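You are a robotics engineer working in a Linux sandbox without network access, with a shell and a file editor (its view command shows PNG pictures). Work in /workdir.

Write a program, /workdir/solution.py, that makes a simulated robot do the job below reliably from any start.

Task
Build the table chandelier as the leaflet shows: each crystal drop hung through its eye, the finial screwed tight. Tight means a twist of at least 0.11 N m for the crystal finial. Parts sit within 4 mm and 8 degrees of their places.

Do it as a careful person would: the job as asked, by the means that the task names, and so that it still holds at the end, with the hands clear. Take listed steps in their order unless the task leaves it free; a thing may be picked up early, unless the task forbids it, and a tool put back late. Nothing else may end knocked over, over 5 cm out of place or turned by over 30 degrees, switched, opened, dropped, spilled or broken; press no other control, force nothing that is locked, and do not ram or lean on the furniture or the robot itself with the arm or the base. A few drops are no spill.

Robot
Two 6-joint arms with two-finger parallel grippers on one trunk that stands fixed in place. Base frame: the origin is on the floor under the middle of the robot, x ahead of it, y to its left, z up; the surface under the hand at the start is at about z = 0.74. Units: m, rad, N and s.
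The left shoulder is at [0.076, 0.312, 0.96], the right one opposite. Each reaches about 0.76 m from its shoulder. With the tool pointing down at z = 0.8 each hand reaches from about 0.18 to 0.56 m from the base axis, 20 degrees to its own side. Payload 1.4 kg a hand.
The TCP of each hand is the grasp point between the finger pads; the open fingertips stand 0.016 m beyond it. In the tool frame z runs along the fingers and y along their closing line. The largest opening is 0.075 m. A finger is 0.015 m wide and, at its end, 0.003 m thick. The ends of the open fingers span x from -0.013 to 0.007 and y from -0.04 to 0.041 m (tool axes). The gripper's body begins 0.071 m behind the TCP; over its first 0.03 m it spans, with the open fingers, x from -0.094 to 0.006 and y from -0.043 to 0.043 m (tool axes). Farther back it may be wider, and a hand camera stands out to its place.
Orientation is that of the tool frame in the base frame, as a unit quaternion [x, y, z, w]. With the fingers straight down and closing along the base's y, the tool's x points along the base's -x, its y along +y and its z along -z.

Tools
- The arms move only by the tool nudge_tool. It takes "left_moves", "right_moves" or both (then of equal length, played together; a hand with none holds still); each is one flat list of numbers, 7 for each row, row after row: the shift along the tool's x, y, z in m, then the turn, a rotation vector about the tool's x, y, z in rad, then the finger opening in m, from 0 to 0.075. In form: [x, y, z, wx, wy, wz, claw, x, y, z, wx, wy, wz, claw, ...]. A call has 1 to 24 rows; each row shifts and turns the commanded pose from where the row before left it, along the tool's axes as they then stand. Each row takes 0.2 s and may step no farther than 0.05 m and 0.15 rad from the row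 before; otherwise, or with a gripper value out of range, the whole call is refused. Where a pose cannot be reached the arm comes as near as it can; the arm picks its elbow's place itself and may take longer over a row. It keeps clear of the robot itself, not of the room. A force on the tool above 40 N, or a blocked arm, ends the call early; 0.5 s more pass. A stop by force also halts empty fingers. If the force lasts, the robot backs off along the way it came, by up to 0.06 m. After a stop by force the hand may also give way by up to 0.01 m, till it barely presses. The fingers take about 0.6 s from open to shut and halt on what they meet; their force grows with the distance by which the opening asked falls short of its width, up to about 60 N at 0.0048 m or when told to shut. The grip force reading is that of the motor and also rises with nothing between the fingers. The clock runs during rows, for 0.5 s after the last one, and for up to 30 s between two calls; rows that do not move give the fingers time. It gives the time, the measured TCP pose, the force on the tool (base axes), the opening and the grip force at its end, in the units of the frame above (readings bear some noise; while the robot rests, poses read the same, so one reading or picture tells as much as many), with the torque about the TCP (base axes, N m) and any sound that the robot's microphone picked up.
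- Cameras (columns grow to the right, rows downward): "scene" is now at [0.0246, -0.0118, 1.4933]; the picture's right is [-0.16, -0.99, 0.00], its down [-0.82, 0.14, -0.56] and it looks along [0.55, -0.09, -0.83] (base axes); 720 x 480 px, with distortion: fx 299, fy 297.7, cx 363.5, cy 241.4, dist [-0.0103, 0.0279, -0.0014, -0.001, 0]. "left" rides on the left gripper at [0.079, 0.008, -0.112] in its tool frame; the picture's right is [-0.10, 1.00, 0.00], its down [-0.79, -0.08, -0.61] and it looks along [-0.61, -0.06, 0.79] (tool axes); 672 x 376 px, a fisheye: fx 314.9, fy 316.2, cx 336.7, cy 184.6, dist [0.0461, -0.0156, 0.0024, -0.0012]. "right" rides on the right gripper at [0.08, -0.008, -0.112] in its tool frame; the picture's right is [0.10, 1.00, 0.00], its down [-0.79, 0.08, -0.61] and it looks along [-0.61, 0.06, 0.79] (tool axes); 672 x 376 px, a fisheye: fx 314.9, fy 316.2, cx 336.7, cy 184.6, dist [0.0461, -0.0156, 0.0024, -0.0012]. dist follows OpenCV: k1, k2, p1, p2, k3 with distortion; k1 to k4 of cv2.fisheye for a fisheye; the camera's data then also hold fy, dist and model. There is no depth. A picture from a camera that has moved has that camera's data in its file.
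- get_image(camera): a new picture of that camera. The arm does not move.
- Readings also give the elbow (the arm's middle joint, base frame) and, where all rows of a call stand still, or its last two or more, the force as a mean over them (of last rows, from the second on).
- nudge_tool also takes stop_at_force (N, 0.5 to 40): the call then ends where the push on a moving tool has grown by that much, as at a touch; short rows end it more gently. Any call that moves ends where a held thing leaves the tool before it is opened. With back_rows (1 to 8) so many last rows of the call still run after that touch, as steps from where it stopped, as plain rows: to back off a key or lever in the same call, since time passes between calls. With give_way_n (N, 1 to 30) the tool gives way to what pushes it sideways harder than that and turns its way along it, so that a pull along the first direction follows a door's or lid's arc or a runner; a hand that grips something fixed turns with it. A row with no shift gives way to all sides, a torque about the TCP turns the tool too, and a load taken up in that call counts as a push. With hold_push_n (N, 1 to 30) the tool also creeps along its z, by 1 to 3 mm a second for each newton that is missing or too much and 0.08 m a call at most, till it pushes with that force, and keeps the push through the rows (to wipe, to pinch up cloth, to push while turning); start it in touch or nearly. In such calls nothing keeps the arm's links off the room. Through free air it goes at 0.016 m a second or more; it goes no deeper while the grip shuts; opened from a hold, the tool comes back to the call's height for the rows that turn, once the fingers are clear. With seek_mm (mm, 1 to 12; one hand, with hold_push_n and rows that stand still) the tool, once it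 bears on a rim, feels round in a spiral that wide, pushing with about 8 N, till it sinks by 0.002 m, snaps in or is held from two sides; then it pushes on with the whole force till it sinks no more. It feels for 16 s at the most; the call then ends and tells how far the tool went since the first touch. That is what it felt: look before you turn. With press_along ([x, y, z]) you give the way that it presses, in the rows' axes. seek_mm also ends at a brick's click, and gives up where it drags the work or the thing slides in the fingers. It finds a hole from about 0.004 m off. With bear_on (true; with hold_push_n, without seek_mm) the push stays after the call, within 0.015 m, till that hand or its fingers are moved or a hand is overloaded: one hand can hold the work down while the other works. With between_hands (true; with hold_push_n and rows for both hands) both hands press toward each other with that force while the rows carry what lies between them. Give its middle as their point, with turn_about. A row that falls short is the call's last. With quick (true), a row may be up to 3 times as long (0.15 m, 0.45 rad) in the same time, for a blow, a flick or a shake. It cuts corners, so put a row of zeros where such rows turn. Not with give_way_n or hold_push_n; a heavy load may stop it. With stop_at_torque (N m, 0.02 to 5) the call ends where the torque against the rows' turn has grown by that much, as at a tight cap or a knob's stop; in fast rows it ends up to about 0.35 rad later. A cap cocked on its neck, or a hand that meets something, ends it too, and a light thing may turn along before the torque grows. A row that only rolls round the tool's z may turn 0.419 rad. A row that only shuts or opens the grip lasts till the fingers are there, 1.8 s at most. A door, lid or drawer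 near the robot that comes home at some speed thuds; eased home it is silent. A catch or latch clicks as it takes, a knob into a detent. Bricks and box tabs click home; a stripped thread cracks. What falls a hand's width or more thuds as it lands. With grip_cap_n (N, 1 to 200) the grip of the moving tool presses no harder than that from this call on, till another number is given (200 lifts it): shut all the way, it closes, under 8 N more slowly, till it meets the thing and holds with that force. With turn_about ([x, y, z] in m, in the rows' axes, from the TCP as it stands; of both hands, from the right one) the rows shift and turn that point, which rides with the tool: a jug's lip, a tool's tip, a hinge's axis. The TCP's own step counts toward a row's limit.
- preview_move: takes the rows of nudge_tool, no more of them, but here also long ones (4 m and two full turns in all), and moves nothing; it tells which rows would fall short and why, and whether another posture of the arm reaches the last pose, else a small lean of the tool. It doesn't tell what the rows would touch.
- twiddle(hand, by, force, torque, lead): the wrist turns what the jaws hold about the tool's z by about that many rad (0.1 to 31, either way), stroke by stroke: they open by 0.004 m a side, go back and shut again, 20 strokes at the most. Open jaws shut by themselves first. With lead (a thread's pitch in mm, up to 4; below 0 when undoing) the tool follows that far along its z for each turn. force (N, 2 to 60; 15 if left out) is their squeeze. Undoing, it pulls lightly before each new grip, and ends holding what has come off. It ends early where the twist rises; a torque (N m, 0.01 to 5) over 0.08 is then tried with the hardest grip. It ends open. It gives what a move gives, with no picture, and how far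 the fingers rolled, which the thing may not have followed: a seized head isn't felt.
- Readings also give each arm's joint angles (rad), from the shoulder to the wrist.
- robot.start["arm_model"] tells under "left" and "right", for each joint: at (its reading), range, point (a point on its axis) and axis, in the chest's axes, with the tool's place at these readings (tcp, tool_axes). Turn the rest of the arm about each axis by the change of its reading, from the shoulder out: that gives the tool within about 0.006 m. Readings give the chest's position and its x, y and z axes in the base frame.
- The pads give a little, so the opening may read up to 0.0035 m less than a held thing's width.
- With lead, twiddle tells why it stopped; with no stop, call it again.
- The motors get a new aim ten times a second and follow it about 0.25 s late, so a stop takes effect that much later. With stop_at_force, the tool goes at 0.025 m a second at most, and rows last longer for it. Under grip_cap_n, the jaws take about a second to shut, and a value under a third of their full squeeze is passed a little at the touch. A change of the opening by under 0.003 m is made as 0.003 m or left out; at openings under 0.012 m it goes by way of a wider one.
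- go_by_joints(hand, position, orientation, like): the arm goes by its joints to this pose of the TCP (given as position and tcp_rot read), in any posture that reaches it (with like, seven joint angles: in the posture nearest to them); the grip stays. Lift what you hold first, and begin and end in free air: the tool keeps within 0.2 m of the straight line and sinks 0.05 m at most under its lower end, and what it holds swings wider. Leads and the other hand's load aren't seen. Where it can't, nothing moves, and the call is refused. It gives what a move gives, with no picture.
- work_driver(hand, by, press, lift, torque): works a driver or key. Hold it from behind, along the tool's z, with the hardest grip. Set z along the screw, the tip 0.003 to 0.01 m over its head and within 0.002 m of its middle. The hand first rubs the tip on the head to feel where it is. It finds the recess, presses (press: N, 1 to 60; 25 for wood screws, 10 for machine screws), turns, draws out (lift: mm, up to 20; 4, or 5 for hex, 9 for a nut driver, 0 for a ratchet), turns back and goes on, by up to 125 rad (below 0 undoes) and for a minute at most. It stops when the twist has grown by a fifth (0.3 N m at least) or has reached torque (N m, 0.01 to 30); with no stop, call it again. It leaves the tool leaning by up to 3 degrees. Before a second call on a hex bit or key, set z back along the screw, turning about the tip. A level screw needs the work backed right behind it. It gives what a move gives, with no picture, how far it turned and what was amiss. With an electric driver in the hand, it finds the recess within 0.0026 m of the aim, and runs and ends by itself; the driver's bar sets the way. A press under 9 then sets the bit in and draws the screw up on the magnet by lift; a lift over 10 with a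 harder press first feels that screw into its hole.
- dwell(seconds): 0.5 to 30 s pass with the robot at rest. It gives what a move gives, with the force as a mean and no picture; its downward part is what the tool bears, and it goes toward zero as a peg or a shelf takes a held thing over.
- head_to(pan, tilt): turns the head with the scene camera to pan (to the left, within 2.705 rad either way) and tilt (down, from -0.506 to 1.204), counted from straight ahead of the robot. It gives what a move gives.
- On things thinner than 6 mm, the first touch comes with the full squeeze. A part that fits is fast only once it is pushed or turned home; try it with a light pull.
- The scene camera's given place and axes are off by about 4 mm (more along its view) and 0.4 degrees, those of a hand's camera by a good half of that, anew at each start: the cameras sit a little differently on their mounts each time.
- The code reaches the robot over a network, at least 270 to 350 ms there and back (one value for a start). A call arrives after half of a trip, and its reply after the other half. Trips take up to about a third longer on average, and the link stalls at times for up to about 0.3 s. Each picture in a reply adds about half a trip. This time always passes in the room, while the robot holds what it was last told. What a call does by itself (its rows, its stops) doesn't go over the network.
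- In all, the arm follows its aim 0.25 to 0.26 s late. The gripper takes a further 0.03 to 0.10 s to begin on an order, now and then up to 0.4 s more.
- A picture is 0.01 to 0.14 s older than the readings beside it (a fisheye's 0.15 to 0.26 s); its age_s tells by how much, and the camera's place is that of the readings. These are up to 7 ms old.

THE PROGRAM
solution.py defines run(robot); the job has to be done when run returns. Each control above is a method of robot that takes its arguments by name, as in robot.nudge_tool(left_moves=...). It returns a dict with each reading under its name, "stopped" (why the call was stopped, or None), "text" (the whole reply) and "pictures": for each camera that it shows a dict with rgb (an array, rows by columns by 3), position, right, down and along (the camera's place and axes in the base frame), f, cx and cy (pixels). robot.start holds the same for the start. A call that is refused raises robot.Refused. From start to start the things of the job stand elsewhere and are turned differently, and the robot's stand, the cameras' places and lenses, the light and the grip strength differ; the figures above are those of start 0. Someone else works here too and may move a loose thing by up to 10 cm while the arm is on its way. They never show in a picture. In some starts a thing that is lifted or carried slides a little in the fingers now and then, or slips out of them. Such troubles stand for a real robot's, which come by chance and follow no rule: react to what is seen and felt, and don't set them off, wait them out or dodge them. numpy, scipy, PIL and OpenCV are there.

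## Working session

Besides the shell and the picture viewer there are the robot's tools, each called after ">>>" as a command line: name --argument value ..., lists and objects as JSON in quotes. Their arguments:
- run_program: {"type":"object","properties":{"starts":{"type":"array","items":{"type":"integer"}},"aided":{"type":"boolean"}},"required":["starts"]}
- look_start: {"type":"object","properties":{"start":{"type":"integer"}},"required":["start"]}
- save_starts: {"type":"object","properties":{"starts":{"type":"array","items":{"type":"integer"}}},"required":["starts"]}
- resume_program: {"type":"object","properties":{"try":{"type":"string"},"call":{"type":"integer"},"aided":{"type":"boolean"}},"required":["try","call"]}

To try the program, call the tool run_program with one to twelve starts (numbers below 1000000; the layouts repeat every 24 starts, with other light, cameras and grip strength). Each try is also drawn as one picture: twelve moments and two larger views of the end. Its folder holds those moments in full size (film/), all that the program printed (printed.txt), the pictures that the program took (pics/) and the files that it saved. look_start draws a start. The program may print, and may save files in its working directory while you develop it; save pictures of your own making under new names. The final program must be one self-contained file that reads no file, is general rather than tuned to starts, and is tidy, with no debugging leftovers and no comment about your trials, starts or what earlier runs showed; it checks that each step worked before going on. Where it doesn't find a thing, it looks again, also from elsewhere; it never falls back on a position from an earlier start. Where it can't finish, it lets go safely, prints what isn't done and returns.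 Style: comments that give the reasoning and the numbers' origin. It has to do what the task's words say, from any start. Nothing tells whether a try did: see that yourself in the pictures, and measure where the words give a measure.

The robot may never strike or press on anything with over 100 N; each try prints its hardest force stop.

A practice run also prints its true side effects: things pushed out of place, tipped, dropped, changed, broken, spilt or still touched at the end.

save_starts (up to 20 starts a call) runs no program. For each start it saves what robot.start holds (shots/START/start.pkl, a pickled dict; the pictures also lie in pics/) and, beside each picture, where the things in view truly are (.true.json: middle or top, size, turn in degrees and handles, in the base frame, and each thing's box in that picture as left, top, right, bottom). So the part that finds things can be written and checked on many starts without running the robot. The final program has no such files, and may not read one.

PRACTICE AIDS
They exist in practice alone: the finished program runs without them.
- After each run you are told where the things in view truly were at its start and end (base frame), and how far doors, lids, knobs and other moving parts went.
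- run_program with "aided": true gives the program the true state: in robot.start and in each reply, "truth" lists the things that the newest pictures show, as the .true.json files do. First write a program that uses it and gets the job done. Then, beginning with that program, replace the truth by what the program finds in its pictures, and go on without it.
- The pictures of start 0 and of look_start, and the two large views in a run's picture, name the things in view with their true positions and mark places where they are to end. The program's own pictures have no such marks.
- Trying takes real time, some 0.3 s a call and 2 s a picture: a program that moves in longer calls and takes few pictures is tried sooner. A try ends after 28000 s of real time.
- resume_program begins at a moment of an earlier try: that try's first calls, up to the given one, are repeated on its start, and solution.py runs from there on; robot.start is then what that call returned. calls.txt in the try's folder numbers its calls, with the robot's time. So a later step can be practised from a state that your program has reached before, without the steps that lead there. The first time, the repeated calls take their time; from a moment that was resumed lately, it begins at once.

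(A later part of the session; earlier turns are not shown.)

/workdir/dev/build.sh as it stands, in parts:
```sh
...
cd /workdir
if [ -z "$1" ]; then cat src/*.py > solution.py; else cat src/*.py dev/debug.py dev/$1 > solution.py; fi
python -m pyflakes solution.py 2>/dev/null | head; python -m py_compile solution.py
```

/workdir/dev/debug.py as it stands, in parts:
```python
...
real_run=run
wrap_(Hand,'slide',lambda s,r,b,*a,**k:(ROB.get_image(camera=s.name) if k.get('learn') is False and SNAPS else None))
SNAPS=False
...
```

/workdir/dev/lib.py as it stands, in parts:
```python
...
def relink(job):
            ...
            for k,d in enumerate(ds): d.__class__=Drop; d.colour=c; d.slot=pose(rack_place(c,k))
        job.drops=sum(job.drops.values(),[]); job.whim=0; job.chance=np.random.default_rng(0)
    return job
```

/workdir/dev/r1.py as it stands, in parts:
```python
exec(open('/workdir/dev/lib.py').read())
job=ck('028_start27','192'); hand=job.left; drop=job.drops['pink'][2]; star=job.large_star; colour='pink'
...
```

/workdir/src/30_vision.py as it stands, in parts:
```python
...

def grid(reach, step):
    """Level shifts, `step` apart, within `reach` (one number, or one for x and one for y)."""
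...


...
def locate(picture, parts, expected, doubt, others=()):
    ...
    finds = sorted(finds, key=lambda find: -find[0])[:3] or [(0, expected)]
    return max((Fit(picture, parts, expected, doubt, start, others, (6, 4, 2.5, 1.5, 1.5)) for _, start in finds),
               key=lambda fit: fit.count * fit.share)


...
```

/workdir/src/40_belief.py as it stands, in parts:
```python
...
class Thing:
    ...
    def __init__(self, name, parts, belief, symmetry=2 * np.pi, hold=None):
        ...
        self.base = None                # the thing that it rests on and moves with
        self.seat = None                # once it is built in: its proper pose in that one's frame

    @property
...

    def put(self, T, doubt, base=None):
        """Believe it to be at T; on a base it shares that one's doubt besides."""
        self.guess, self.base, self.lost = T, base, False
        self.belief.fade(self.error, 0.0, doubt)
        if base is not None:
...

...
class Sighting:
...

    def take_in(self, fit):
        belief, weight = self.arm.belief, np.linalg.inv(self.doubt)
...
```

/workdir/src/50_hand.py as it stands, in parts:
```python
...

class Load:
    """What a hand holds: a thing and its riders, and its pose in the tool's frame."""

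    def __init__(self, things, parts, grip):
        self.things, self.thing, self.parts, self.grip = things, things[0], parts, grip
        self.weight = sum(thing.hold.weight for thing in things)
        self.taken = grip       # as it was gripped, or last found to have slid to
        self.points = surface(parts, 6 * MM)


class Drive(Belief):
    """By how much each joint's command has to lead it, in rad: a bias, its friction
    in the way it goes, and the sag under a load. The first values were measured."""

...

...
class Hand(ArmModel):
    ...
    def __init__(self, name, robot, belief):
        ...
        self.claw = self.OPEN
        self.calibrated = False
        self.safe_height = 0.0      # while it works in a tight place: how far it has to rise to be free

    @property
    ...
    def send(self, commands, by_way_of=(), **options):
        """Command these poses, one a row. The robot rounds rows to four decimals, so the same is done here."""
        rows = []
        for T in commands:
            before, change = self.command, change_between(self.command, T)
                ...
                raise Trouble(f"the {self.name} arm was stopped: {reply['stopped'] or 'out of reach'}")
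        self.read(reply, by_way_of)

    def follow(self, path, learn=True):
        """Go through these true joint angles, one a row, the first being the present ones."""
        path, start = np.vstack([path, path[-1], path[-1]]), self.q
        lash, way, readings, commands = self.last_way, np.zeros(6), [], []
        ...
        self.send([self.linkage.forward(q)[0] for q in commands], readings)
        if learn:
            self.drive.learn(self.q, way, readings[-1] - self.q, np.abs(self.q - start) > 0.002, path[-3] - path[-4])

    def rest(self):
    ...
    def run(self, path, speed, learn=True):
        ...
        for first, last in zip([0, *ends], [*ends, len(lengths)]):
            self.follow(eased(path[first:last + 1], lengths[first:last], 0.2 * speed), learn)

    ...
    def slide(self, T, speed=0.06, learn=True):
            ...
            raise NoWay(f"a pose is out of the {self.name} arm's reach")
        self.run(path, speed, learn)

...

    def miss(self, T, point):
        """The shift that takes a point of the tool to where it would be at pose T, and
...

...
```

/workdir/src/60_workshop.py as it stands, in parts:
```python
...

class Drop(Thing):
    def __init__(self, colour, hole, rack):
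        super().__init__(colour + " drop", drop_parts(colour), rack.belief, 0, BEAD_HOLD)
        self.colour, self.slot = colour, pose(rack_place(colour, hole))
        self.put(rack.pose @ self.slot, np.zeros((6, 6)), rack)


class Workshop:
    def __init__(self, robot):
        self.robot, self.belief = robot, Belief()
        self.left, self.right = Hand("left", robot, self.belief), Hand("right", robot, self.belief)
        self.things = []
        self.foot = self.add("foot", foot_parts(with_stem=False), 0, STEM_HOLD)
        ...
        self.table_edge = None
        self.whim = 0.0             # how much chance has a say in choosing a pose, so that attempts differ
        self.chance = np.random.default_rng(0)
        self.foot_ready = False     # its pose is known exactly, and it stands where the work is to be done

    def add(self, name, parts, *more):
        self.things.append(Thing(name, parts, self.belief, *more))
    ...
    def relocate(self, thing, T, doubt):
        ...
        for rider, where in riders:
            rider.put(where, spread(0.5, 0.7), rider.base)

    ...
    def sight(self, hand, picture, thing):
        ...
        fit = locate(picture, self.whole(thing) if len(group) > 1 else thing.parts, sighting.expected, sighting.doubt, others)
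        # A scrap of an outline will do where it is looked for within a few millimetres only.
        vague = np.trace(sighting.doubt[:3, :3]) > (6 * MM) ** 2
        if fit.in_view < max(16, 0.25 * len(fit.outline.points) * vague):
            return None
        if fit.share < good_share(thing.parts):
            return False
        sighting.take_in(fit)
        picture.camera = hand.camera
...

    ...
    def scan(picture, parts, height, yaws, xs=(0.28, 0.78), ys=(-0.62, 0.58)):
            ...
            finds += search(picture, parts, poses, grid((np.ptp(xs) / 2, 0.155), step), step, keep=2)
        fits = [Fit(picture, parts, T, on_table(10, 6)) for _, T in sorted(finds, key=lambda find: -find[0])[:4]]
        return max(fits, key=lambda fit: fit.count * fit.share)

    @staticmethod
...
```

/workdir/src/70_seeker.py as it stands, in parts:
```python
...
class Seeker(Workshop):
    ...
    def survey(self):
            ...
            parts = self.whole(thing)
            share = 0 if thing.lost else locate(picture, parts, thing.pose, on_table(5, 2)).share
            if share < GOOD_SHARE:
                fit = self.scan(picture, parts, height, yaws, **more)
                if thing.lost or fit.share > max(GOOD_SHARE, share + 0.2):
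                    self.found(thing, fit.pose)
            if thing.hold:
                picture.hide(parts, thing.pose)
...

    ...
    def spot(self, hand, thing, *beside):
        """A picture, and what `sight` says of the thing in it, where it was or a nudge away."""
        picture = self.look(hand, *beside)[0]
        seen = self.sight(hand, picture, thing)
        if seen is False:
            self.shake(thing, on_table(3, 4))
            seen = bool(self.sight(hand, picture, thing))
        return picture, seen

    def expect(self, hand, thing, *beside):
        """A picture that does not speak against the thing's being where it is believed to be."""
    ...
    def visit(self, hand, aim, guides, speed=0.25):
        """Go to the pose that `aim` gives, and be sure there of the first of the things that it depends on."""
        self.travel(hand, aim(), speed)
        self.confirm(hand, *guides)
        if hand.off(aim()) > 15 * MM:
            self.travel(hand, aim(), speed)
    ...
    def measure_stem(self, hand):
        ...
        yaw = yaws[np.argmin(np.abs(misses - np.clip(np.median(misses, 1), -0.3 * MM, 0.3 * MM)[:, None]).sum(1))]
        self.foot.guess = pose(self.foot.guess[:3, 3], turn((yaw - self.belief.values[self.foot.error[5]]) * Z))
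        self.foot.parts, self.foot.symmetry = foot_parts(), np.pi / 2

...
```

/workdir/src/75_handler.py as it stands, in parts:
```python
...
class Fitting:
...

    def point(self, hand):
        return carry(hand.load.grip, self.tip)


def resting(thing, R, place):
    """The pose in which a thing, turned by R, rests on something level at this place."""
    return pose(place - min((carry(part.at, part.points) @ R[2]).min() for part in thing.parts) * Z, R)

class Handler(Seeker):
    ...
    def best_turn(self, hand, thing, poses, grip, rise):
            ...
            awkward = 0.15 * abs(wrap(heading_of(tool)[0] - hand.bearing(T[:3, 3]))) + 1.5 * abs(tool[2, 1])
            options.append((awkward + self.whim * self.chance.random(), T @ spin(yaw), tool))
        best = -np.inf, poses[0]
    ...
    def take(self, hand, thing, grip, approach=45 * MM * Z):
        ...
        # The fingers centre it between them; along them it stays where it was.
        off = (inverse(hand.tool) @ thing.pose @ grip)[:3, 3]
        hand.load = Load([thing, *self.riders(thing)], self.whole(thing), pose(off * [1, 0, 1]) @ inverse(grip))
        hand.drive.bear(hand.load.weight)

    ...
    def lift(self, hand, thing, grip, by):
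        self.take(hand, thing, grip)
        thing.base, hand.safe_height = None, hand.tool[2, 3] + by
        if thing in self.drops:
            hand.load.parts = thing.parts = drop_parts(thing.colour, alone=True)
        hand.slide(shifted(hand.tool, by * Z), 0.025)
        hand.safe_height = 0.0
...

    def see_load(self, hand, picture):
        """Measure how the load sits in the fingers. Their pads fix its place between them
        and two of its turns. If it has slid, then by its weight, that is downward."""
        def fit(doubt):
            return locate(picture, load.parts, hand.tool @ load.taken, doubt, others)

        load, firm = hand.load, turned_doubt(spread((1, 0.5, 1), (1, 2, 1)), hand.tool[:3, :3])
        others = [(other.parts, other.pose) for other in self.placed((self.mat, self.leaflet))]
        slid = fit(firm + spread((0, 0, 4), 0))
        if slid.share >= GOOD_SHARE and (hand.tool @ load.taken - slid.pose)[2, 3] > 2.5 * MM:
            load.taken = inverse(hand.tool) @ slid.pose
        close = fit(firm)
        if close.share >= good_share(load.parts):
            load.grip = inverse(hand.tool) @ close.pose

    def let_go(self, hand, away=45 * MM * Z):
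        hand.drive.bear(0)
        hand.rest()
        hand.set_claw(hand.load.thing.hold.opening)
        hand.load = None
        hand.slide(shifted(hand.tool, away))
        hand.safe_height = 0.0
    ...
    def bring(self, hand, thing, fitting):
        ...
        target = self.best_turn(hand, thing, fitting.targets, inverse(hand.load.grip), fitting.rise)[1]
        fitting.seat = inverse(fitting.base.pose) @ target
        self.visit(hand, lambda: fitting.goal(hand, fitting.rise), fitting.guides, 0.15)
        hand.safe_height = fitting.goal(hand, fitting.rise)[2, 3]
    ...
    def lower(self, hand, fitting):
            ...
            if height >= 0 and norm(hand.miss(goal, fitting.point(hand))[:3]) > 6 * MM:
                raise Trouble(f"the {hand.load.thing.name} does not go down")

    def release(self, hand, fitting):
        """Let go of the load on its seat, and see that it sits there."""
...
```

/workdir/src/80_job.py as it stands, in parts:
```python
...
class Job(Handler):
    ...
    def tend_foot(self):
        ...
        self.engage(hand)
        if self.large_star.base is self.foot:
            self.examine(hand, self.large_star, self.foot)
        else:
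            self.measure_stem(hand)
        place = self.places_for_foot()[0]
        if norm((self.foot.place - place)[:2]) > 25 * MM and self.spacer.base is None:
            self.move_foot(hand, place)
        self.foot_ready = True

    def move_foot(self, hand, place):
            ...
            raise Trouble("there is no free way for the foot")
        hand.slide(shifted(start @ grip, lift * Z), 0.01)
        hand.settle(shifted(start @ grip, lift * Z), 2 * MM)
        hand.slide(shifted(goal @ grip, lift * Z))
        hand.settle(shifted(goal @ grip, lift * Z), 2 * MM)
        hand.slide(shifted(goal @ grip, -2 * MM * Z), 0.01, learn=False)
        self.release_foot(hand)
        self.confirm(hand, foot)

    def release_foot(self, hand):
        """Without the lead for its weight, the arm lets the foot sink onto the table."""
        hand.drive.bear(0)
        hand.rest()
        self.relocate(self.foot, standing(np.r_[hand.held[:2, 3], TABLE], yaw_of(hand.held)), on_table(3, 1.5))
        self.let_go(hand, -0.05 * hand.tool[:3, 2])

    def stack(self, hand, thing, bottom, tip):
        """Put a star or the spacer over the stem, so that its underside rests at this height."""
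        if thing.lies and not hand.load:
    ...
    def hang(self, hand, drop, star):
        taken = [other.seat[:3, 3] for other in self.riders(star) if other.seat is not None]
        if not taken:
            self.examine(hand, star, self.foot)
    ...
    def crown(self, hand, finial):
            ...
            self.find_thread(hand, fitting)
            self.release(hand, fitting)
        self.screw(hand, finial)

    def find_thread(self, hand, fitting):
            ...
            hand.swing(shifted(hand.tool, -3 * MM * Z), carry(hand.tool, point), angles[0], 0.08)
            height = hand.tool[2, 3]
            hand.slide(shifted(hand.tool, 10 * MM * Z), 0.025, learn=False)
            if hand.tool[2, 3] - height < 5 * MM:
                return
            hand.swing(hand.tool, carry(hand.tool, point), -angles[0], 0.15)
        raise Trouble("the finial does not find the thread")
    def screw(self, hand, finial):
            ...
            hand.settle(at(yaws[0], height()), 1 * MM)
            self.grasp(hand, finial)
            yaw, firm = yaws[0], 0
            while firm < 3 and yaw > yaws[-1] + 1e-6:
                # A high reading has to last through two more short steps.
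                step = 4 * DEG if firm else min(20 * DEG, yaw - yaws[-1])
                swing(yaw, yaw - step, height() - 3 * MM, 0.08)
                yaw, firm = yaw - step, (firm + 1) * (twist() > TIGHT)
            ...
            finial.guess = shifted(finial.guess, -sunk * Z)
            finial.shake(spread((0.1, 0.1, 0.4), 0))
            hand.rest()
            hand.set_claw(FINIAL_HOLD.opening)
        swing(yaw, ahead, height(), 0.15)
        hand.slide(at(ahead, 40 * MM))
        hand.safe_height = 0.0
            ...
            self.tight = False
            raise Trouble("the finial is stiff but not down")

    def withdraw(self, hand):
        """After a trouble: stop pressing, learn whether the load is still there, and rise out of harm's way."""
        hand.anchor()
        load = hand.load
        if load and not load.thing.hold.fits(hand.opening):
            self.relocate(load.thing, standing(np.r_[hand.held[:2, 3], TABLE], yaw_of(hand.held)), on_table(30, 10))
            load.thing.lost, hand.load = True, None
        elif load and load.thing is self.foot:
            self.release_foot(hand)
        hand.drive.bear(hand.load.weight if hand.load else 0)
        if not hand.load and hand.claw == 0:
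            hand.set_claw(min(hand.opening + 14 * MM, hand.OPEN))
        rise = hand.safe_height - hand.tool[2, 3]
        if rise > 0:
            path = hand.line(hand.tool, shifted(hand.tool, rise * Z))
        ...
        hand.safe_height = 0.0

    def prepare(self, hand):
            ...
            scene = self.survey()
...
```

```bash
cd /workdir && python - <<'E'
exec(open('dev/sub.py').read())
# ---- belief
sub('src/40_belief.py','''        self.seat = None                # once it is built in: its proper pose in that one's frame
''','''        self.seat = None                # once it was let go in its place: its proper pose in that one's frame
        self.built_in = False           # and that was checked
''','''    def put(self, T, doubt, base=None):
        """Believe it to be at T; on a base it shares that one's doubt besides."""
        self.guess, self.base, self.lost = T, base, False
''','''    def rest_on(self, base, seat=None):
        self.base, self.seat = base, seat

    def put(self, T, doubt, base=None, seat=None):
        """Believe it to be at T; on a base it shares that one's doubt besides."""
        self.guess, self.lost = T, False
        self.rest_on(base, seat)
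''','''    def take_in(self, fit):''','''    def allows(self, fit):
        """A find more than five standard deviations off is wrong, or of a thing that was moved."""
        shift = fit.pose[:3, 3] - self.expected[:3, 3]
        return shift @ np.linalg.solve(self.doubt[:3, :3], shift) < 5 ** 2

    def take_in(self, fit):''')
# ---- hand
between('src/50_hand.py','class Load:','class Drive(','''class Load:
    """What a hand holds: a thing and its riders, its pose in the tool's frame, and what it rested on."""

    def __init__(self, things, parts, grip, origin):
        self.things, self.thing, self.parts, self.grip, self.origin = things, things[0], parts, grip, origin
        self.weight = sum(thing.hold.weight for thing in things)
        self.taken = grip       # as it was gripped, or last found to have slid to
        self.fitting = None     # where it is going
        self.points = surface(parts, 6 * MM)


''')
sub('src/50_hand.py','''        self.calibrated = False
''','''        self.calibrated = False
        self.whence = self.tool     # where it was before its last call
''','''        rows = []
        for T in commands:''','''        rows, self.whence = [], self.tool
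        for T in commands:''','''        self.read(reply, by_way_of)

''','''        self.read(reply, by_way_of)
        if self.load and not self.load.thing.hold.fits(self.opening):
            raise Trouble(f"the {self.load.thing.name} has slipped out")

''','''        if learn:
            self.drive.learn(self.q, way, readings[-1] - self.q, np.abs(self.q - start) > 0.002, path[-3] - path[-4])
''','''        if free:
            short = readings[-1] - self.q
            # In free air, the worst of thousands of moves misses by 15 mm.
            if norm(self.drive.jacobian(self.q)[:3] @ short) > 18 * MM:
                raise Trouble(f"the {self.name} arm does not get where it is sent")
            self.drive.learn(self.q, way, short, np.abs(self.q - start) > 0.002, path[-3] - path[-4])
''','''    def follow(self, path, learn=True):
        """Go through these true joint angles, one a row, the first being the present ones."""''','''    def follow(self, path, free=True):
        """Go through these true joint angles, one a row, the first being the present
        ones. A move is `free` if neither the hand nor its load is meant to touch anything."""''',
'''    def miss(self, T, point):''','''    def rises(self, newtons):
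        """Whether the hand makes half of the way that this upward force would take it. The arm is stiffer
        along the fingers than across, so merely aiming higher would also drag a fixed thing sideways."""
        height, lever = self.tool[2, 3], self.drive.jacobian(self.q)[2]
        step = newtons * lever / self.drive.STIFFNESS
        self.run(np.linspace(self.true_q, self.true_q + step, 5), 0.025, free=False)
        return self.tool[2, 3] - height > lever @ step / 2

    def miss(self, T, point):''')
import re,glob
for p in glob.glob('src/*.py')+['dev/debug.py']:
    s=open(p).read(); s=s.replace('learn=True','free=True').replace('learn=False','free=False').replace('0.2 * speed), learn)','0.2 * speed), free)').replace('self.run(path, speed, learn)','self.run(path, speed, free)').replace("k.get('learn')","k.get('free')"); open(p,'w').write(s)
# ---- workshop
between('src/60_workshop.py','class Drop(Thing):','class Workshop:','''class Drop(Thing):
    def __init__(self, colour, hole, rack):
        super().__init__(colour + " drop", drop_parts(colour), rack.belief, 0, BEAD_HOLD)
        self.colour, self.slot = colour, pose(rack_place(colour, hole))
        self.put(rack.pose @ self.slot, np.zeros((6, 6)), rack)

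    def rest_on(self, base, seat=None):
        super().rest_on(base, seat)
        self.parts = drop_parts(self.colour, alone=base is None)


''')
sub('src/60_workshop.py','rider.put(where, spread(0.5, 0.7), rider.base)','rider.put(where, spread(0.5, 0.7), rider.base, rider.seat)',
'''        # A scrap of an outline will do where it is looked for within a few millimetres only.
        vague = np.trace(sighting.doubt[:3, :3]) > (6 * MM) ** 2
        if fit.in_view < max(16, 0.25 * len(fit.outline.points) * vague):
            return None
        if fit.share < good_share(thing.parts):
            return False
''','''        # A faint scrap of an outline will do where it is looked for within a few millimetres only.
        vague = np.sqrt(np.trace(sighting.doubt[:3, :3]))
        if fit.in_view < max(16, 0.25 * len(fit.outline.points) * (vague > 6 * MM)):
            return None
        if fit.share < (good_share(thing.parts) if vague > 4 * MM else FAINT_SHARE) or not sighting.allows(fit):
            return False
''','''        self.whim = 0.0             # how much chance has a say in choosing a pose, so that attempts differ
''','''        self.failures = 0           # of the present step
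''')
# ---- seeker
sub('src/70_seeker.py','''            share = 0 if thing.lost else locate(picture, parts, thing.pose, on_table(5, 2)).share
            if share < GOOD_SHARE:
                fit = self.scan(picture, parts, height, yaws, **more)
                if thing.lost or fit.share > max(GOOD_SHARE, share + 0.2):
                    self.found(thing, fit.pose)
''','''            fits = [] if first else [locate(picture, parts, thing.pose, on_table(5, 2))]
            if thing.lost:
                self.found(thing, best_fit([*fits, self.scan(picture, parts, height, yaws, **more)]).pose)
            elif fits[0].share < GOOD_SHARE:
                fit = self.scan(picture, parts, height, yaws, **more)
                if fit.share > max(GOOD_SHARE, fits[0].share + 0.2):
                    self.found(thing, fit.pose)
''','''        picture = self.look(hand, *beside)[0]
        seen = self.sight(hand, picture, thing)
        if seen is False:
            self.shake(thing, on_table(3, 4))
            seen = bool(self.sight(hand, picture, thing))
        return picture, seen
''','''        picture = self.look(hand, *beside)[0]
        seen = self.sight(hand, picture, thing)
        for nudged in [thing.root] + [thing] * (thing.base is not None and not thing.built_in):
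            if seen is False:
                self.shake(nudged, on_table(3, 4))
                seen = [bool(self.sight(hand, picture, each)) for each in (*beside, thing)][-1]
        return picture, seen
''','''        """A picture, and what `sight` says of the thing in it, where it was or a nudge away."""''',
'''        """A picture, and what `sight` says of the thing in it: where it was, or
        after a nudge to all that it rests on, or to itself if it is loose."""''',
'''        self.travel(hand, aim(), speed)
        self.confirm(hand, *guides)
''','''        if self.failures:
            self.shake(guides[0].root, on_table(2, 1))
            self.examine(hand, *guides)
        self.travel(hand, aim(), speed)
        self.confirm(hand, *guides)
''','''        self.foot.guess = pose(self.foot.guess[:3, 3], turn((yaw - self.belief.values[self.foot.error[5]]) * Z))
''','''        self.foot.guess = standing(self.foot.guess[:3, 3], yaw)
        self.belief.fade(self.foot.error[5:], 0.0, [[(2 * DEG) ** 2]])
''')
sub('src/30_vision.py','''    return max((Fit(picture, parts, expected, doubt, start, others, (6, 4, 2.5, 1.5, 1.5)) for _, start in finds),
               key=lambda fit: fit.count * fit.share)
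''','''    return best_fit(Fit(picture, parts, expected, doubt, start, others, (6, 4, 2.5, 1.5, 1.5)) for _, start in finds)
''','''def grid(reach, step):''','''def best_fit(fits):
    return max(fits, key=lambda fit: fit.count * fit.share)


def grid(reach, step):''')
sub('src/60_workshop.py','''        fits = [Fit(picture, parts, T, on_table(10, 6)) for _, T in sorted(finds, key=lambda find: -find[0])[:4]]
        return max(fits, key=lambda fit: fit.count * fit.share)
''','''        return best_fit(Fit(picture, parts, T, on_table(10, 6)) for _, T in sorted(finds, key=lambda find: -find[0])[:4])
''')
# ---- handler
sub('src/75_handler.py','''            options.append((awkward + self.whim * self.chance.random(), T @ spin(yaw), tool))''',
'''            # After a failure chance has a say, so that the next attempt is not the same.
            options.append((awkward + 0.06 * self.failures * self.chance.random(), T @ spin(yaw), tool))''',
'''        off = (inverse(hand.tool) @ thing.pose @ grip)[:3, 3]
        hand.load = Load([thing, *self.riders(thing)], self.whole(thing), pose(off * [1, 0, 1]) @ inverse(grip))
''','''        off, origin = (inverse(hand.tool) @ thing.pose @ grip)[:3, 3], thing.base
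        thing.rest_on(None)
        hand.load = Load([thing, *self.riders(thing)], self.whole(thing), pose(off * [1, 0, 1]) @ inverse(grip), origin)
''','''        thing.base, hand.safe_height = None, hand.tool[2, 3] + by
        if thing in self.drops:
            hand.load.parts = thing.parts = drop_parts(thing.colour, alone=True)
''','''        hand.safe_height = hand.tool[2, 3] + by
''','''        hand.set_claw(hand.load.thing.hold.opening)
        hand.load = None
''','''        hold, hand.load = hand.load.thing.hold, None
        hand.set_claw(hold.opening)
''','''        fitting.seat = inverse(fitting.base.pose) @ target
''','''        fitting.seat, hand.load.fitting = inverse(fitting.base.pose) @ target, fitting
''','''                raise Trouble(f"the {hand.load.thing.name} does not go down")
''','''                self.foot_ready = False
                raise Trouble(f"the {hand.load.thing.name} does not go down")
''','''    def point(self, hand):
        return carry(hand.load.grip, self.tip)
''','''    def point(self, hand):
        return carry(hand.load.grip, self.tip)

    def lodge(self, thing):
        """Believe a thing to be on the chosen seat, within its play."""
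        thing.put(self.base.pose @ self.seat, spread((0.6, 0.6, 0.4), (0.7, 0.7, 3)), self.base, self.seat)
''')
between('src/75_handler.py','    def see_load(','    def let_go(','''    def see_load(self, hand, picture):
        """Measure how the load sits in the fingers. Their pads fix its place between them and two of its turns.
        It may have slid downward, as far as that shows from the camera, or tipped about their closing line."""
        load, R = hand.load, hand.tool[:3, :3]
        others = [(other.parts, other.pose) for other in self.placed((self.mat, self.leaflet))]
        firm, aslant = turned_doubt(spread((1, 0.5, 1), (1, 2, 1)), R), norm(unit(hand.held[:3, 3] - picture.eye)[:2])
        loose = firm + spread((0, 0, 5 * aslant), 0) + turned_doubt(spread(0, (0, 3, 0)), R)
        fit = locate(picture, load.parts, hand.tool @ load.taken, firm, others)
        if fit.share < GOOD_SHARE or norm((fit.pose - hand.tool @ load.taken)[:3, 3]) > 2 * MM:
            moved = best_fit(locate(picture, load.parts, changed(hand.held, np.r_[0, 0, 0, tip * DEG * R[:, 1]]), loose, others)
                             for tip in (0, -7, 7))
            if moved.share >= max(GOOD_SHARE, fit.share - 0.05):
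                fit, load.taken = moved, inverse(hand.tool) @ moved.pose
        if fit.share >= good_share(load.parts):
            load.grip = inverse(hand.tool) @ fit.pose

''')
between('src/75_handler.py','    def release(self',None,'''    def release(self, hand):
        hand.load.fitting.lodge(hand.load.thing)
        self.let_go(hand)

    def insert(self, hand, thing, fitting):
        self.bring(hand, thing, fitting)
        self.lower(hand, fitting)
        self.release(hand)

    def install(self, hand, thing, fitting):
        """Put a thing on its seat, unless an earlier attempt has, and see that it sits there."""
        if thing.seat is None:
            self.insert(hand, thing, fitting)
        self.confirm(hand, thing, *fitting.guides)
        if norm(thing.place - carry(thing.base.pose, thing.seat[:3, 3])) > 3.5 * MM:
            thing.seat = None
            raise Trouble(f"the {thing.name} is not in its place")
        thing.built_in = True

    def lose_load(self, hand):
        """What gets away over the place that it was going to or came from has most likely
        ended up there; anything else has to be looked for under the hand's last way."""
        load, thing, place = hand.load, hand.load.thing, hand.held[:3, 3]
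        if load.fitting and norm((place - carry(load.fitting.base.pose, load.fitting.seat[:3, 3]))[:2]) < 8 * MM:
            load.fitting.lodge(thing)
        elif norm((place - thing.place)[:2]) < 8 * MM:
            thing.rest_on(load.origin)
            self.shake(thing, on_table(2, 3))
        else:
            under = (place + carry(hand.whence, load.grip[:3, 3]))[:2] / 2
            self.relocate(thing, standing(np.r_[under, TABLE], yaw_of(hand.held)), on_table(30, 10))
            thing.lost = True
        hand.load = None
''')
# ---- job
sub('src/80_job.py','''        if self.large_star.base is self.foot:
            self.examine(hand, self.large_star, self.foot)
        else:
            self.measure_stem(hand)
        place = self.places_for_foot()[0]
        if norm((self.foot.place - place)[:2]) > 25 * MM and self.spacer.base is None:
            self.move_foot(hand, place)
        self.foot_ready = True
''','''        self.measure_foot(hand)
        place = self.places_for_foot()[0]
        if norm((self.foot.place - place)[:2]) > 25 * MM and self.spacer.base is None:
            self.move_foot(hand, place)
            self.measure_foot(hand)
        self.foot_ready = True

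    def measure_foot(self, hand):
        if self.large_star.built_in:
            self.examine(hand, self.large_star, self.foot)
        else:
            self.measure_stem(hand)
''','''        hand.slide(shifted(start @ grip, lift * Z), 0.01)
        hand.settle(shifted(start @ grip, lift * Z), 2 * MM)
        hand.slide(shifted(goal @ grip, lift * Z))
        hand.settle(shifted(goal @ grip, lift * Z), 2 * MM)
        hand.slide(shifted(goal @ grip, -2 * MM * Z), 0.01, free=False)
        self.release_foot(hand)
        self.confirm(hand, foot)
''','''        for T, speed in ((start, 0.01), (goal, 0.06)):
            aim = shifted(T @ grip, lift * Z)
            hand.slide(aim, speed)
            # The arm is led for the foot's weight, so without that it rises too far.
            if hand.tool[2, 3] > aim[2, 3] + 6 * MM:
                raise Trouble("the foot slides in the fingers")
            hand.settle(aim, 2 * MM)
        hand.slide(shifted(goal @ grip, -2 * MM * Z), 0.01, free=False)
        self.release_foot(hand)
''','''        hand.drive.bear(0)
        hand.rest()
        self.relocate(self.foot, standing(np.r_[hand.held[:2, 3], TABLE], yaw_of(hand.held)), on_table(3, 1.5))
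''','''        hand.drive.bear(0)
        hand.rest()
        while hand.tool[2, 3] < hand.whence[2, 3] - 5 * MM:
            hand.rest()
        stem = carry(hand.held, STEM_HOLD.height * Z)
        self.relocate(self.foot, standing(np.r_[stem[:2], TABLE], yaw_of(hand.held)), on_table(7, 3))
''','''        taken = [other.seat[:3, 3] for other in self.riders(star) if other.seat is not None]
''','''        taken = [other.seat[:3, 3] for other in self.riders(star) if other.built_in]
''','''            self.release(hand, fitting)
        self.screw(hand, finial)
''','''            self.release(hand)
            finial.built_in = True
            self.shake(self.foot, on_table(2, 2))
        self.screw(hand, finial)
''','''            height = hand.tool[2, 3]
            hand.slide(shifted(hand.tool, 10 * MM * Z), 0.025, free=False)
            if hand.tool[2, 3] - height < 5 * MM:
                return
''','''            if not hand.rises(2.5):
                return
''','''            self.grasp(hand, finial)
            yaw, firm = yaws[0], 0
''','''            self.grasp(hand, finial)
            hand.drive.bear(-2)
            yaw, firm = yaws[0], 0
''','swing(yaw, yaw - step, height() - 3 * MM, 0.08)','swing(yaw, yaw - step, height(), 0.08)',
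'''            finial.shake(spread((0.1, 0.1, 0.4), 0))
            hand.rest()
''','''            finial.shake(spread((0.1, 0.1, 0.4), 0))
            self.shake(self.foot, on_table(1, 1))
            hand.drive.bear(0)
            hand.rest()
''','''            raise Trouble("the finial is stiff but not down")
''','''            raise Trouble("the finial is stiff but not down")
        finial.built_in = True
''','''            self.whim = 0.06 * attempt
            try:
                if trouble:
''','''            self.failures = attempt
            try:
                if attempt:
''','''        trouble = missed = None
''','''        missed = None
''','''                if trouble.thing is missed:
                    missed.base = missed.seat = None
''','''                if trouble.thing is missed and not missed.built_in:
                    missed.rest_on(None)
''','''            self.install(hand, thing, self.hanging(thing, self.rack, [thing.slot], [self.rack]))
            thing.seat = None
''','''            self.insert(hand, thing, self.hanging(thing, self.rack, [thing.slot], [self.rack]))
''','''thing is not job.foot and thing.seat is None]''','''thing is not job.foot and not thing.built_in]''')
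between('src/80_job.py','    def withdraw(','    def prepare(','''    def withdraw(self, hand):
        """After a trouble: stop pressing, learn whether the load is still there, and rise out of harm's way."""
        hand.anchor()
        if hand.load and not hand.load.thing.hold.fits(hand.opening):
            self.lose_load(hand)
        elif hand.load and hand.load.thing is self.foot:
            self.release_foot(hand)
        hand.drive.bear(hand.load.weight if hand.load else 0)
        # A load that is caught on something is left there, or it would take that along.
        if hand.load and hand.safe_height and not hand.rises(3.5):
            hand.rest()
            self.lose_load(hand)
        if not hand.load and hand.claw == 0:
            hand.drive.bear(0)
            hand.set_claw(min(hand.opening + 14 * MM, hand.OPEN))
        rise = hand.safe_height - hand.tool[2, 3]
        if rise > 0:
            path = hand.line(hand.tool, shifted(hand.tool, rise * Z))
            hand.run(np.linspace(hand.true_q, self.raised(hand, hand.true_q, rise), 10) if path is None else path, 0.03, free=False)
        hand.safe_height = 0.0

''')
for p in ('dev/lib.py','dev/debug.py'):
    sub(p,'''job.whim=0; job.chance=np.random.default_rng(0)
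''','''job.chance=np.random.default_rng(0)
    if not hasattr(job,'failures'):
        job.failures=0
        for t in job.things: t.built_in=t.seat is not None
''')
E
grep -n "learn" src/*.py; dev/build.sh x0.py
```

```text
src/50_hand.py:121:    def learn(self, q, way, short, moved, last_step):
src/50_hand.py:224:            self.drive.learn(self.q, way, short, np.abs(self.q - start) > 0.002, path[-3] - path[-4])
src/70_seeker.py:100:        """Clear the other arm out of this one's way; before its first work, learn its errors."""
src/80_job.py:218:        """After a trouble: stop pressing, learn whether the load is still there, and rise out of harm's way."""
```

```bash
cd /workdir && ls src dev && wc -l src/*.py && cat dev/build.sh dev/x0.py dev/debug.py
```

```text
dev:
base.py
build.sh
c1.py
c2.py
c3.py
cal_008_start14_right.pkl
cal_008_start6_right.pkl
cal_008_start9_right.pkl
cams_008_start14.pkl
cams_008_start6.pkl
cams_008_start9.pkl
crop.py
d1.py
debug.py
dims.py
e1.py
e2.py
e3.py
e4.py
exlib.py
f1.py
f2.py
f3.py
finials.pkl
fit.py
g1.py
j1.py
j10.py
j11.py
j2.py
j3.py
j4.py
j5.py
j6.py
j7.py
j8.py
j9.py
k1.py
k10.py
k11.py
k12.py
k13.py
k14.py
k15.py
k2.py
k3.py
k4.py
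k5.py
k6.py
k7.py
k8.py
k9.py
lg.sh
lib.py
meas.pkl
mont.py
p1.py
p2.py
r1.py
relink.txt
s1.py
s2.py
s3.py
s4.py
s5.py
sh.py
st.py
sub.py
t1.py
tile.py
tw.py
v.py
x0.py
x1.py
x2.py
x3.py
x4.py
x5.py
x6.py
x7.py
x8.py

src:
10_geometry.py
20_shapes.py
30_vision.py
40_belief.py
50_hand.py
60_workshop.py
70_seeker.py
75_handler.py
80_job.py
   172 src/10_geometry.py
   174 src/20_shapes.py
   298 src/30_vision.py
   211 src/40_belief.py
   323 src/50_hand.py
   241 src/60_workshop.py
   241 src/70_seeker.py
   260 src/75_handler.py
   314 src/80_job.py
  2234 total
#!/bin/bash
# build.sh [experiment.py] : dev build with logging; no argument: the clean program
cd /workdir
if [ -z "$1" ]; then cat src/*.py > solution.py; else cat src/*.py dev/debug.py dev/$1 > solution.py; fi
python -m pyflakes solution.py 2>/dev/null | head; python -m py_compile solution.py
def experiment(robot): real_run(robot)

# ======================= dev only =======================
import sys,pickle,time,traceback,os
np.set_printoptions(linewidth=250,suppress=True,precision=1)
class Counting:
    def __init__(s,robot,n=0): s.r=robot; s.n=n; s.start=robot.start; s.Refused=robot.Refused; s.t=robot.start.get('t',0); s.truth=robot.start.get('truth'); s.pics=0; s.replies=[]
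    def __getattr__(s,name):
        f=getattr(s.r,name)
        def g(**k):
            r=f(**k); s.n+=1; s.t=r.get('t',s.t)
            if r.get('truth'): s.truth=r['truth']
            if name=='get_image': s.pics+=1; s.last_pic='%03d_%s'%(s.n,k['camera'])
            else: s.replies.append((s.n,name,k,{a:b for a,b in r.items() if a not in('text','pictures','truth')}))
            extra=[l for l in r.get('text','').split('\n') if l and not l.startswith(('t:','left_','right_','chest','head','truth')) and 'joints allow' not in l]
            if r.get('stopped') or (extra and name!='get_image'): note('  !',name,r.get('stopped'),' | '.join(extra)[:400])
            return r
        return g
ROB=None; JOB=None; CMDS=[]; FITS=[]
def note(*a): print('%4d %6.1f'%(ROB.n,ROB.t),*a,flush=True)
def wrap_(cls,name,after=None,before=None):
    f=getattr(cls,name)
    def g(s,*a,**k):
        b=before(s,*a,**k) if before else None
        r=f(s,*a,**k)
        if after: after(s,r,b,*a,**k)
        return r
    setattr(cls,name,g)
def _follow(s,r,b,path,*a,**k):
    T=s.stand@s.linkage.forward(path[-1])[0]; d=change_between(T,s.tool); zt=s.tool[:3,2]
    CMDS.append((ROB.n,s.name,path,s.true_q,s.q.copy(),s.linkage.solve(s.command)[0],s.drive.values.copy(),getattr(s,'_used',0),s.load.thing.name if s.load else None,s.reply[s.name+'_wrist_force'],s.reply[s.name+'_torque']))
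    note('  mv',s.name[0],len(path),'at',(T[:3,3]*1e3).round(),(np.array(heading_of(T))/DEG).round(),'err',d[:3]*1e3,d[3:]/DEG,'dq',((s.true_q-path[-1])*1e3).round(),'b',(s.drive.values[:6]*1e3).round(),'f',(s.drive.values[6:12]*1e3).round(),'w %.2f'%s.drive.values[12],'tw %.2f'%(np.dot(s.reply[s.name+'_torque'],zt)/zt[2]))
wrap_(Hand,'follow',_follow)
wrap_(Hand,'set_claw',lambda s,r,b,*a,**k:note('  claw',s.name[0],a,'->',s.opening,s.reply[s.name+'_gripper_force']))
wrap_(Job,'plan',lambda s,r,b,hand,thing,*a,**k:note('plan',thing.name,r is not None and (np.array(heading_of(thing.pose@r))/DEG).round(),'cpu %.0f'%time.process_time()))
def _step(s,r,b,step,hand,thing,*a):
    tr(thing.name.split()[0] if thing.hold is not BEAD_HOLD else 'star'); checkpoint(s,'%d'%ROB.n); note('DONE',thing.name)
wrap_(Job,'persist',_step)
wrap_(Job,'withdraw',None,lambda s,hand:note('WITHDRAW',hand.name,hand.load and hand.load.thing.name,hand.opening))
wrap_(Job,'survey',lambda s,r,b:note('SURVEY',s.table_edge,[(t.name,(t.place*1e3).round().tolist(),round(yaw_of(t.pose)/DEG)) for t in s.placed() if 'drop' not in t.name]))
wrap_(Job,'measure_stem',lambda s,r,b,h:(note('STEM %.1f'%(yaw_of(s.foot.pose)/DEG)),tr('foot')))
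wrap_(Job,'study',lambda s,r,b,h,t,p:(note('STUDY',t.name,p*1e3,r,t.place*1e3,'tilt %.0f dir %.0f'%(tilt_of(t.pose)/DEG,np.arctan2(t.pose[1,2],t.pose[0,2])/DEG),'share %.2f'%LAST[0]),tr(t.name.split()[0])))
LAST=[0]; _bm=Seeker.best_match
def _best_match(s,pictures,parts,place):
    r=_bm(s,pictures,parts,place); LAST[0]=float(r is not None)
    pickle.dump(([{k:(v.astype(np.uint8) if k=='rgb' else v) for k,v in p.__dict__.items() if k not in('fields','measures')} for p in pictures],parts,place,(LAST[0],pose(place) if r is None else r)),open('study_%d.pkl'%ROB.n,'wb')); return r
Seeker.best_match=_best_match
real_run=run
wrap_(Hand,'slide',lambda s,r,b,*a,**k:(ROB.get_image(camera=s.name) if k.get('free') is False and SNAPS else None))
SNAPS=False
def tr(*names):
    for n in names: note('   truth',[(t['name'][:6],(np.array(t['centre'])*1e3).round().astype(int).tolist(),t['yaw'],t['tilt']) for t in truth_of(n)])
_locate=locate
def locate(picture,parts,expected,doubt,*a,**k):
    f=_locate(picture,parts,expected,doubt,*a,**k); d=change_between(expected,f.pose)
    fr=sys._getframe(1); name=getattr(fr.f_locals.get('thing'),'name',fr.f_code.co_name)
    note('  see',ROB.last_pic,name,'%.2f %d/%d'%(f.share,f.count,len(f.outline.points)),'sd',np.sqrt(np.diag(doubt))[:3]*1e3,'d',d[:3]*1e3,d[3:]/DEG)
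    if len(f.outline.points): FITS.append((ROB.last_pic,name,f.share,picture.project(f.outline.at(f.pose)[0]).astype(np.float16),picture.project(f.outline.at(expected)[0]).astype(np.float16)))
    return f
def _inhand(s,r,b,hand,*a,**k):
    t=truth_of(hand.load.thing.name.split()[0]) if hand.load else None
    if t:
        t=min(t,key=lambda t:norm(np.array(t['centre'])-hand.held[:3,3]))
        note('   inhand',t['name'][:8],carry(inverse(hand.tool),t['centre'])*1e3,'tilt',t['tilt'],'believed',hand.load.grip[:3,3]*1e3,'tilt %.1f'%(tilt_of(hand.held)/DEG),'open',hand.opening)
wrap_(Job,'see_load',_inhand)
def truth_of(name): return [t for t in (ROB.truth or []) if name in t['name']]
def checkpoint(job,tag):
    for o in (job,job.left,job.right): o.robot=None
    pickle.dump((job,ROB.n),open('ck_%s.pkl'%tag,'wb'))
    for o in (job,job.left,job.right): o.robot=ROB
    note('== checkpoint',tag)
class _U(pickle.Unpickler):
    def find_class(s,m,n): return globals()[n] if n in globals() and isinstance(globals()[n],type) and not m.startswith(('numpy','scipy')) else super().find_class(m,n)
def restore(path):
    global JOB
    job,n=_U(open(path,'rb')).load(); ROB.n=n
    for o in (job,job.left,job.right): o.robot=ROB
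    JOB=relink(job); return job
def relink(job):
    for t in job.things:
        if t.hold: t.hold={'foot':STEM_HOLD,'large star':LARGE_STAR_HOLD,'small star':SMALL_STAR_HOLD,'spacer':SPACER_HOLD,'finial':FINIAL_HOLD}.get(t.name,BEAD_HOLD)
    if isinstance(job.drops,dict):
        for c,ds in job.drops.items():
            for k,d in enumerate(ds): d.__class__=Drop; d.colour=c; d.slot=pose(rack_place(c,k))
        job.drops=sum(job.drops.values(),[]); job.chance=np.random.default_rng(0)
    if not hasattr(job,'failures'):
        job.failures=0
        for t in job.things: t.built_in=t.seat is not None
    return job
def run(robot):
    global ROB
    import types
    m=sys.modules.setdefault(Job.__module__,types.ModuleType(Job.__module__))
    for k,v in list(globals().items()):
        if isinstance(v,type): setattr(m,k,v)
    sys.stdout=open('out.txt','w'); ROB=Counting(robot); t0=time.time(); end='ok'
    try: experiment(ROB)
    except Exception as e: traceback.print_exc(file=sys.stdout); end=repr(e)
    finally:
        pickle.dump(dict(cmds=CMDS,fits=FITS,replies=ROB.replies),open('dbg.pkl','wb')); sys.stdout.flush(); sys.stdout=sys.__stdout__
        print(*[l[:110] for l in open('out.txt') if l.startswith(('Trouble','Gave','Not done','The '))][:12],sep='',end='')
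        print('END',end,'calls',ROB.n,'pics',ROB.pics,'t',ROB.t,'cpu %.0f'%time.process_time())
```

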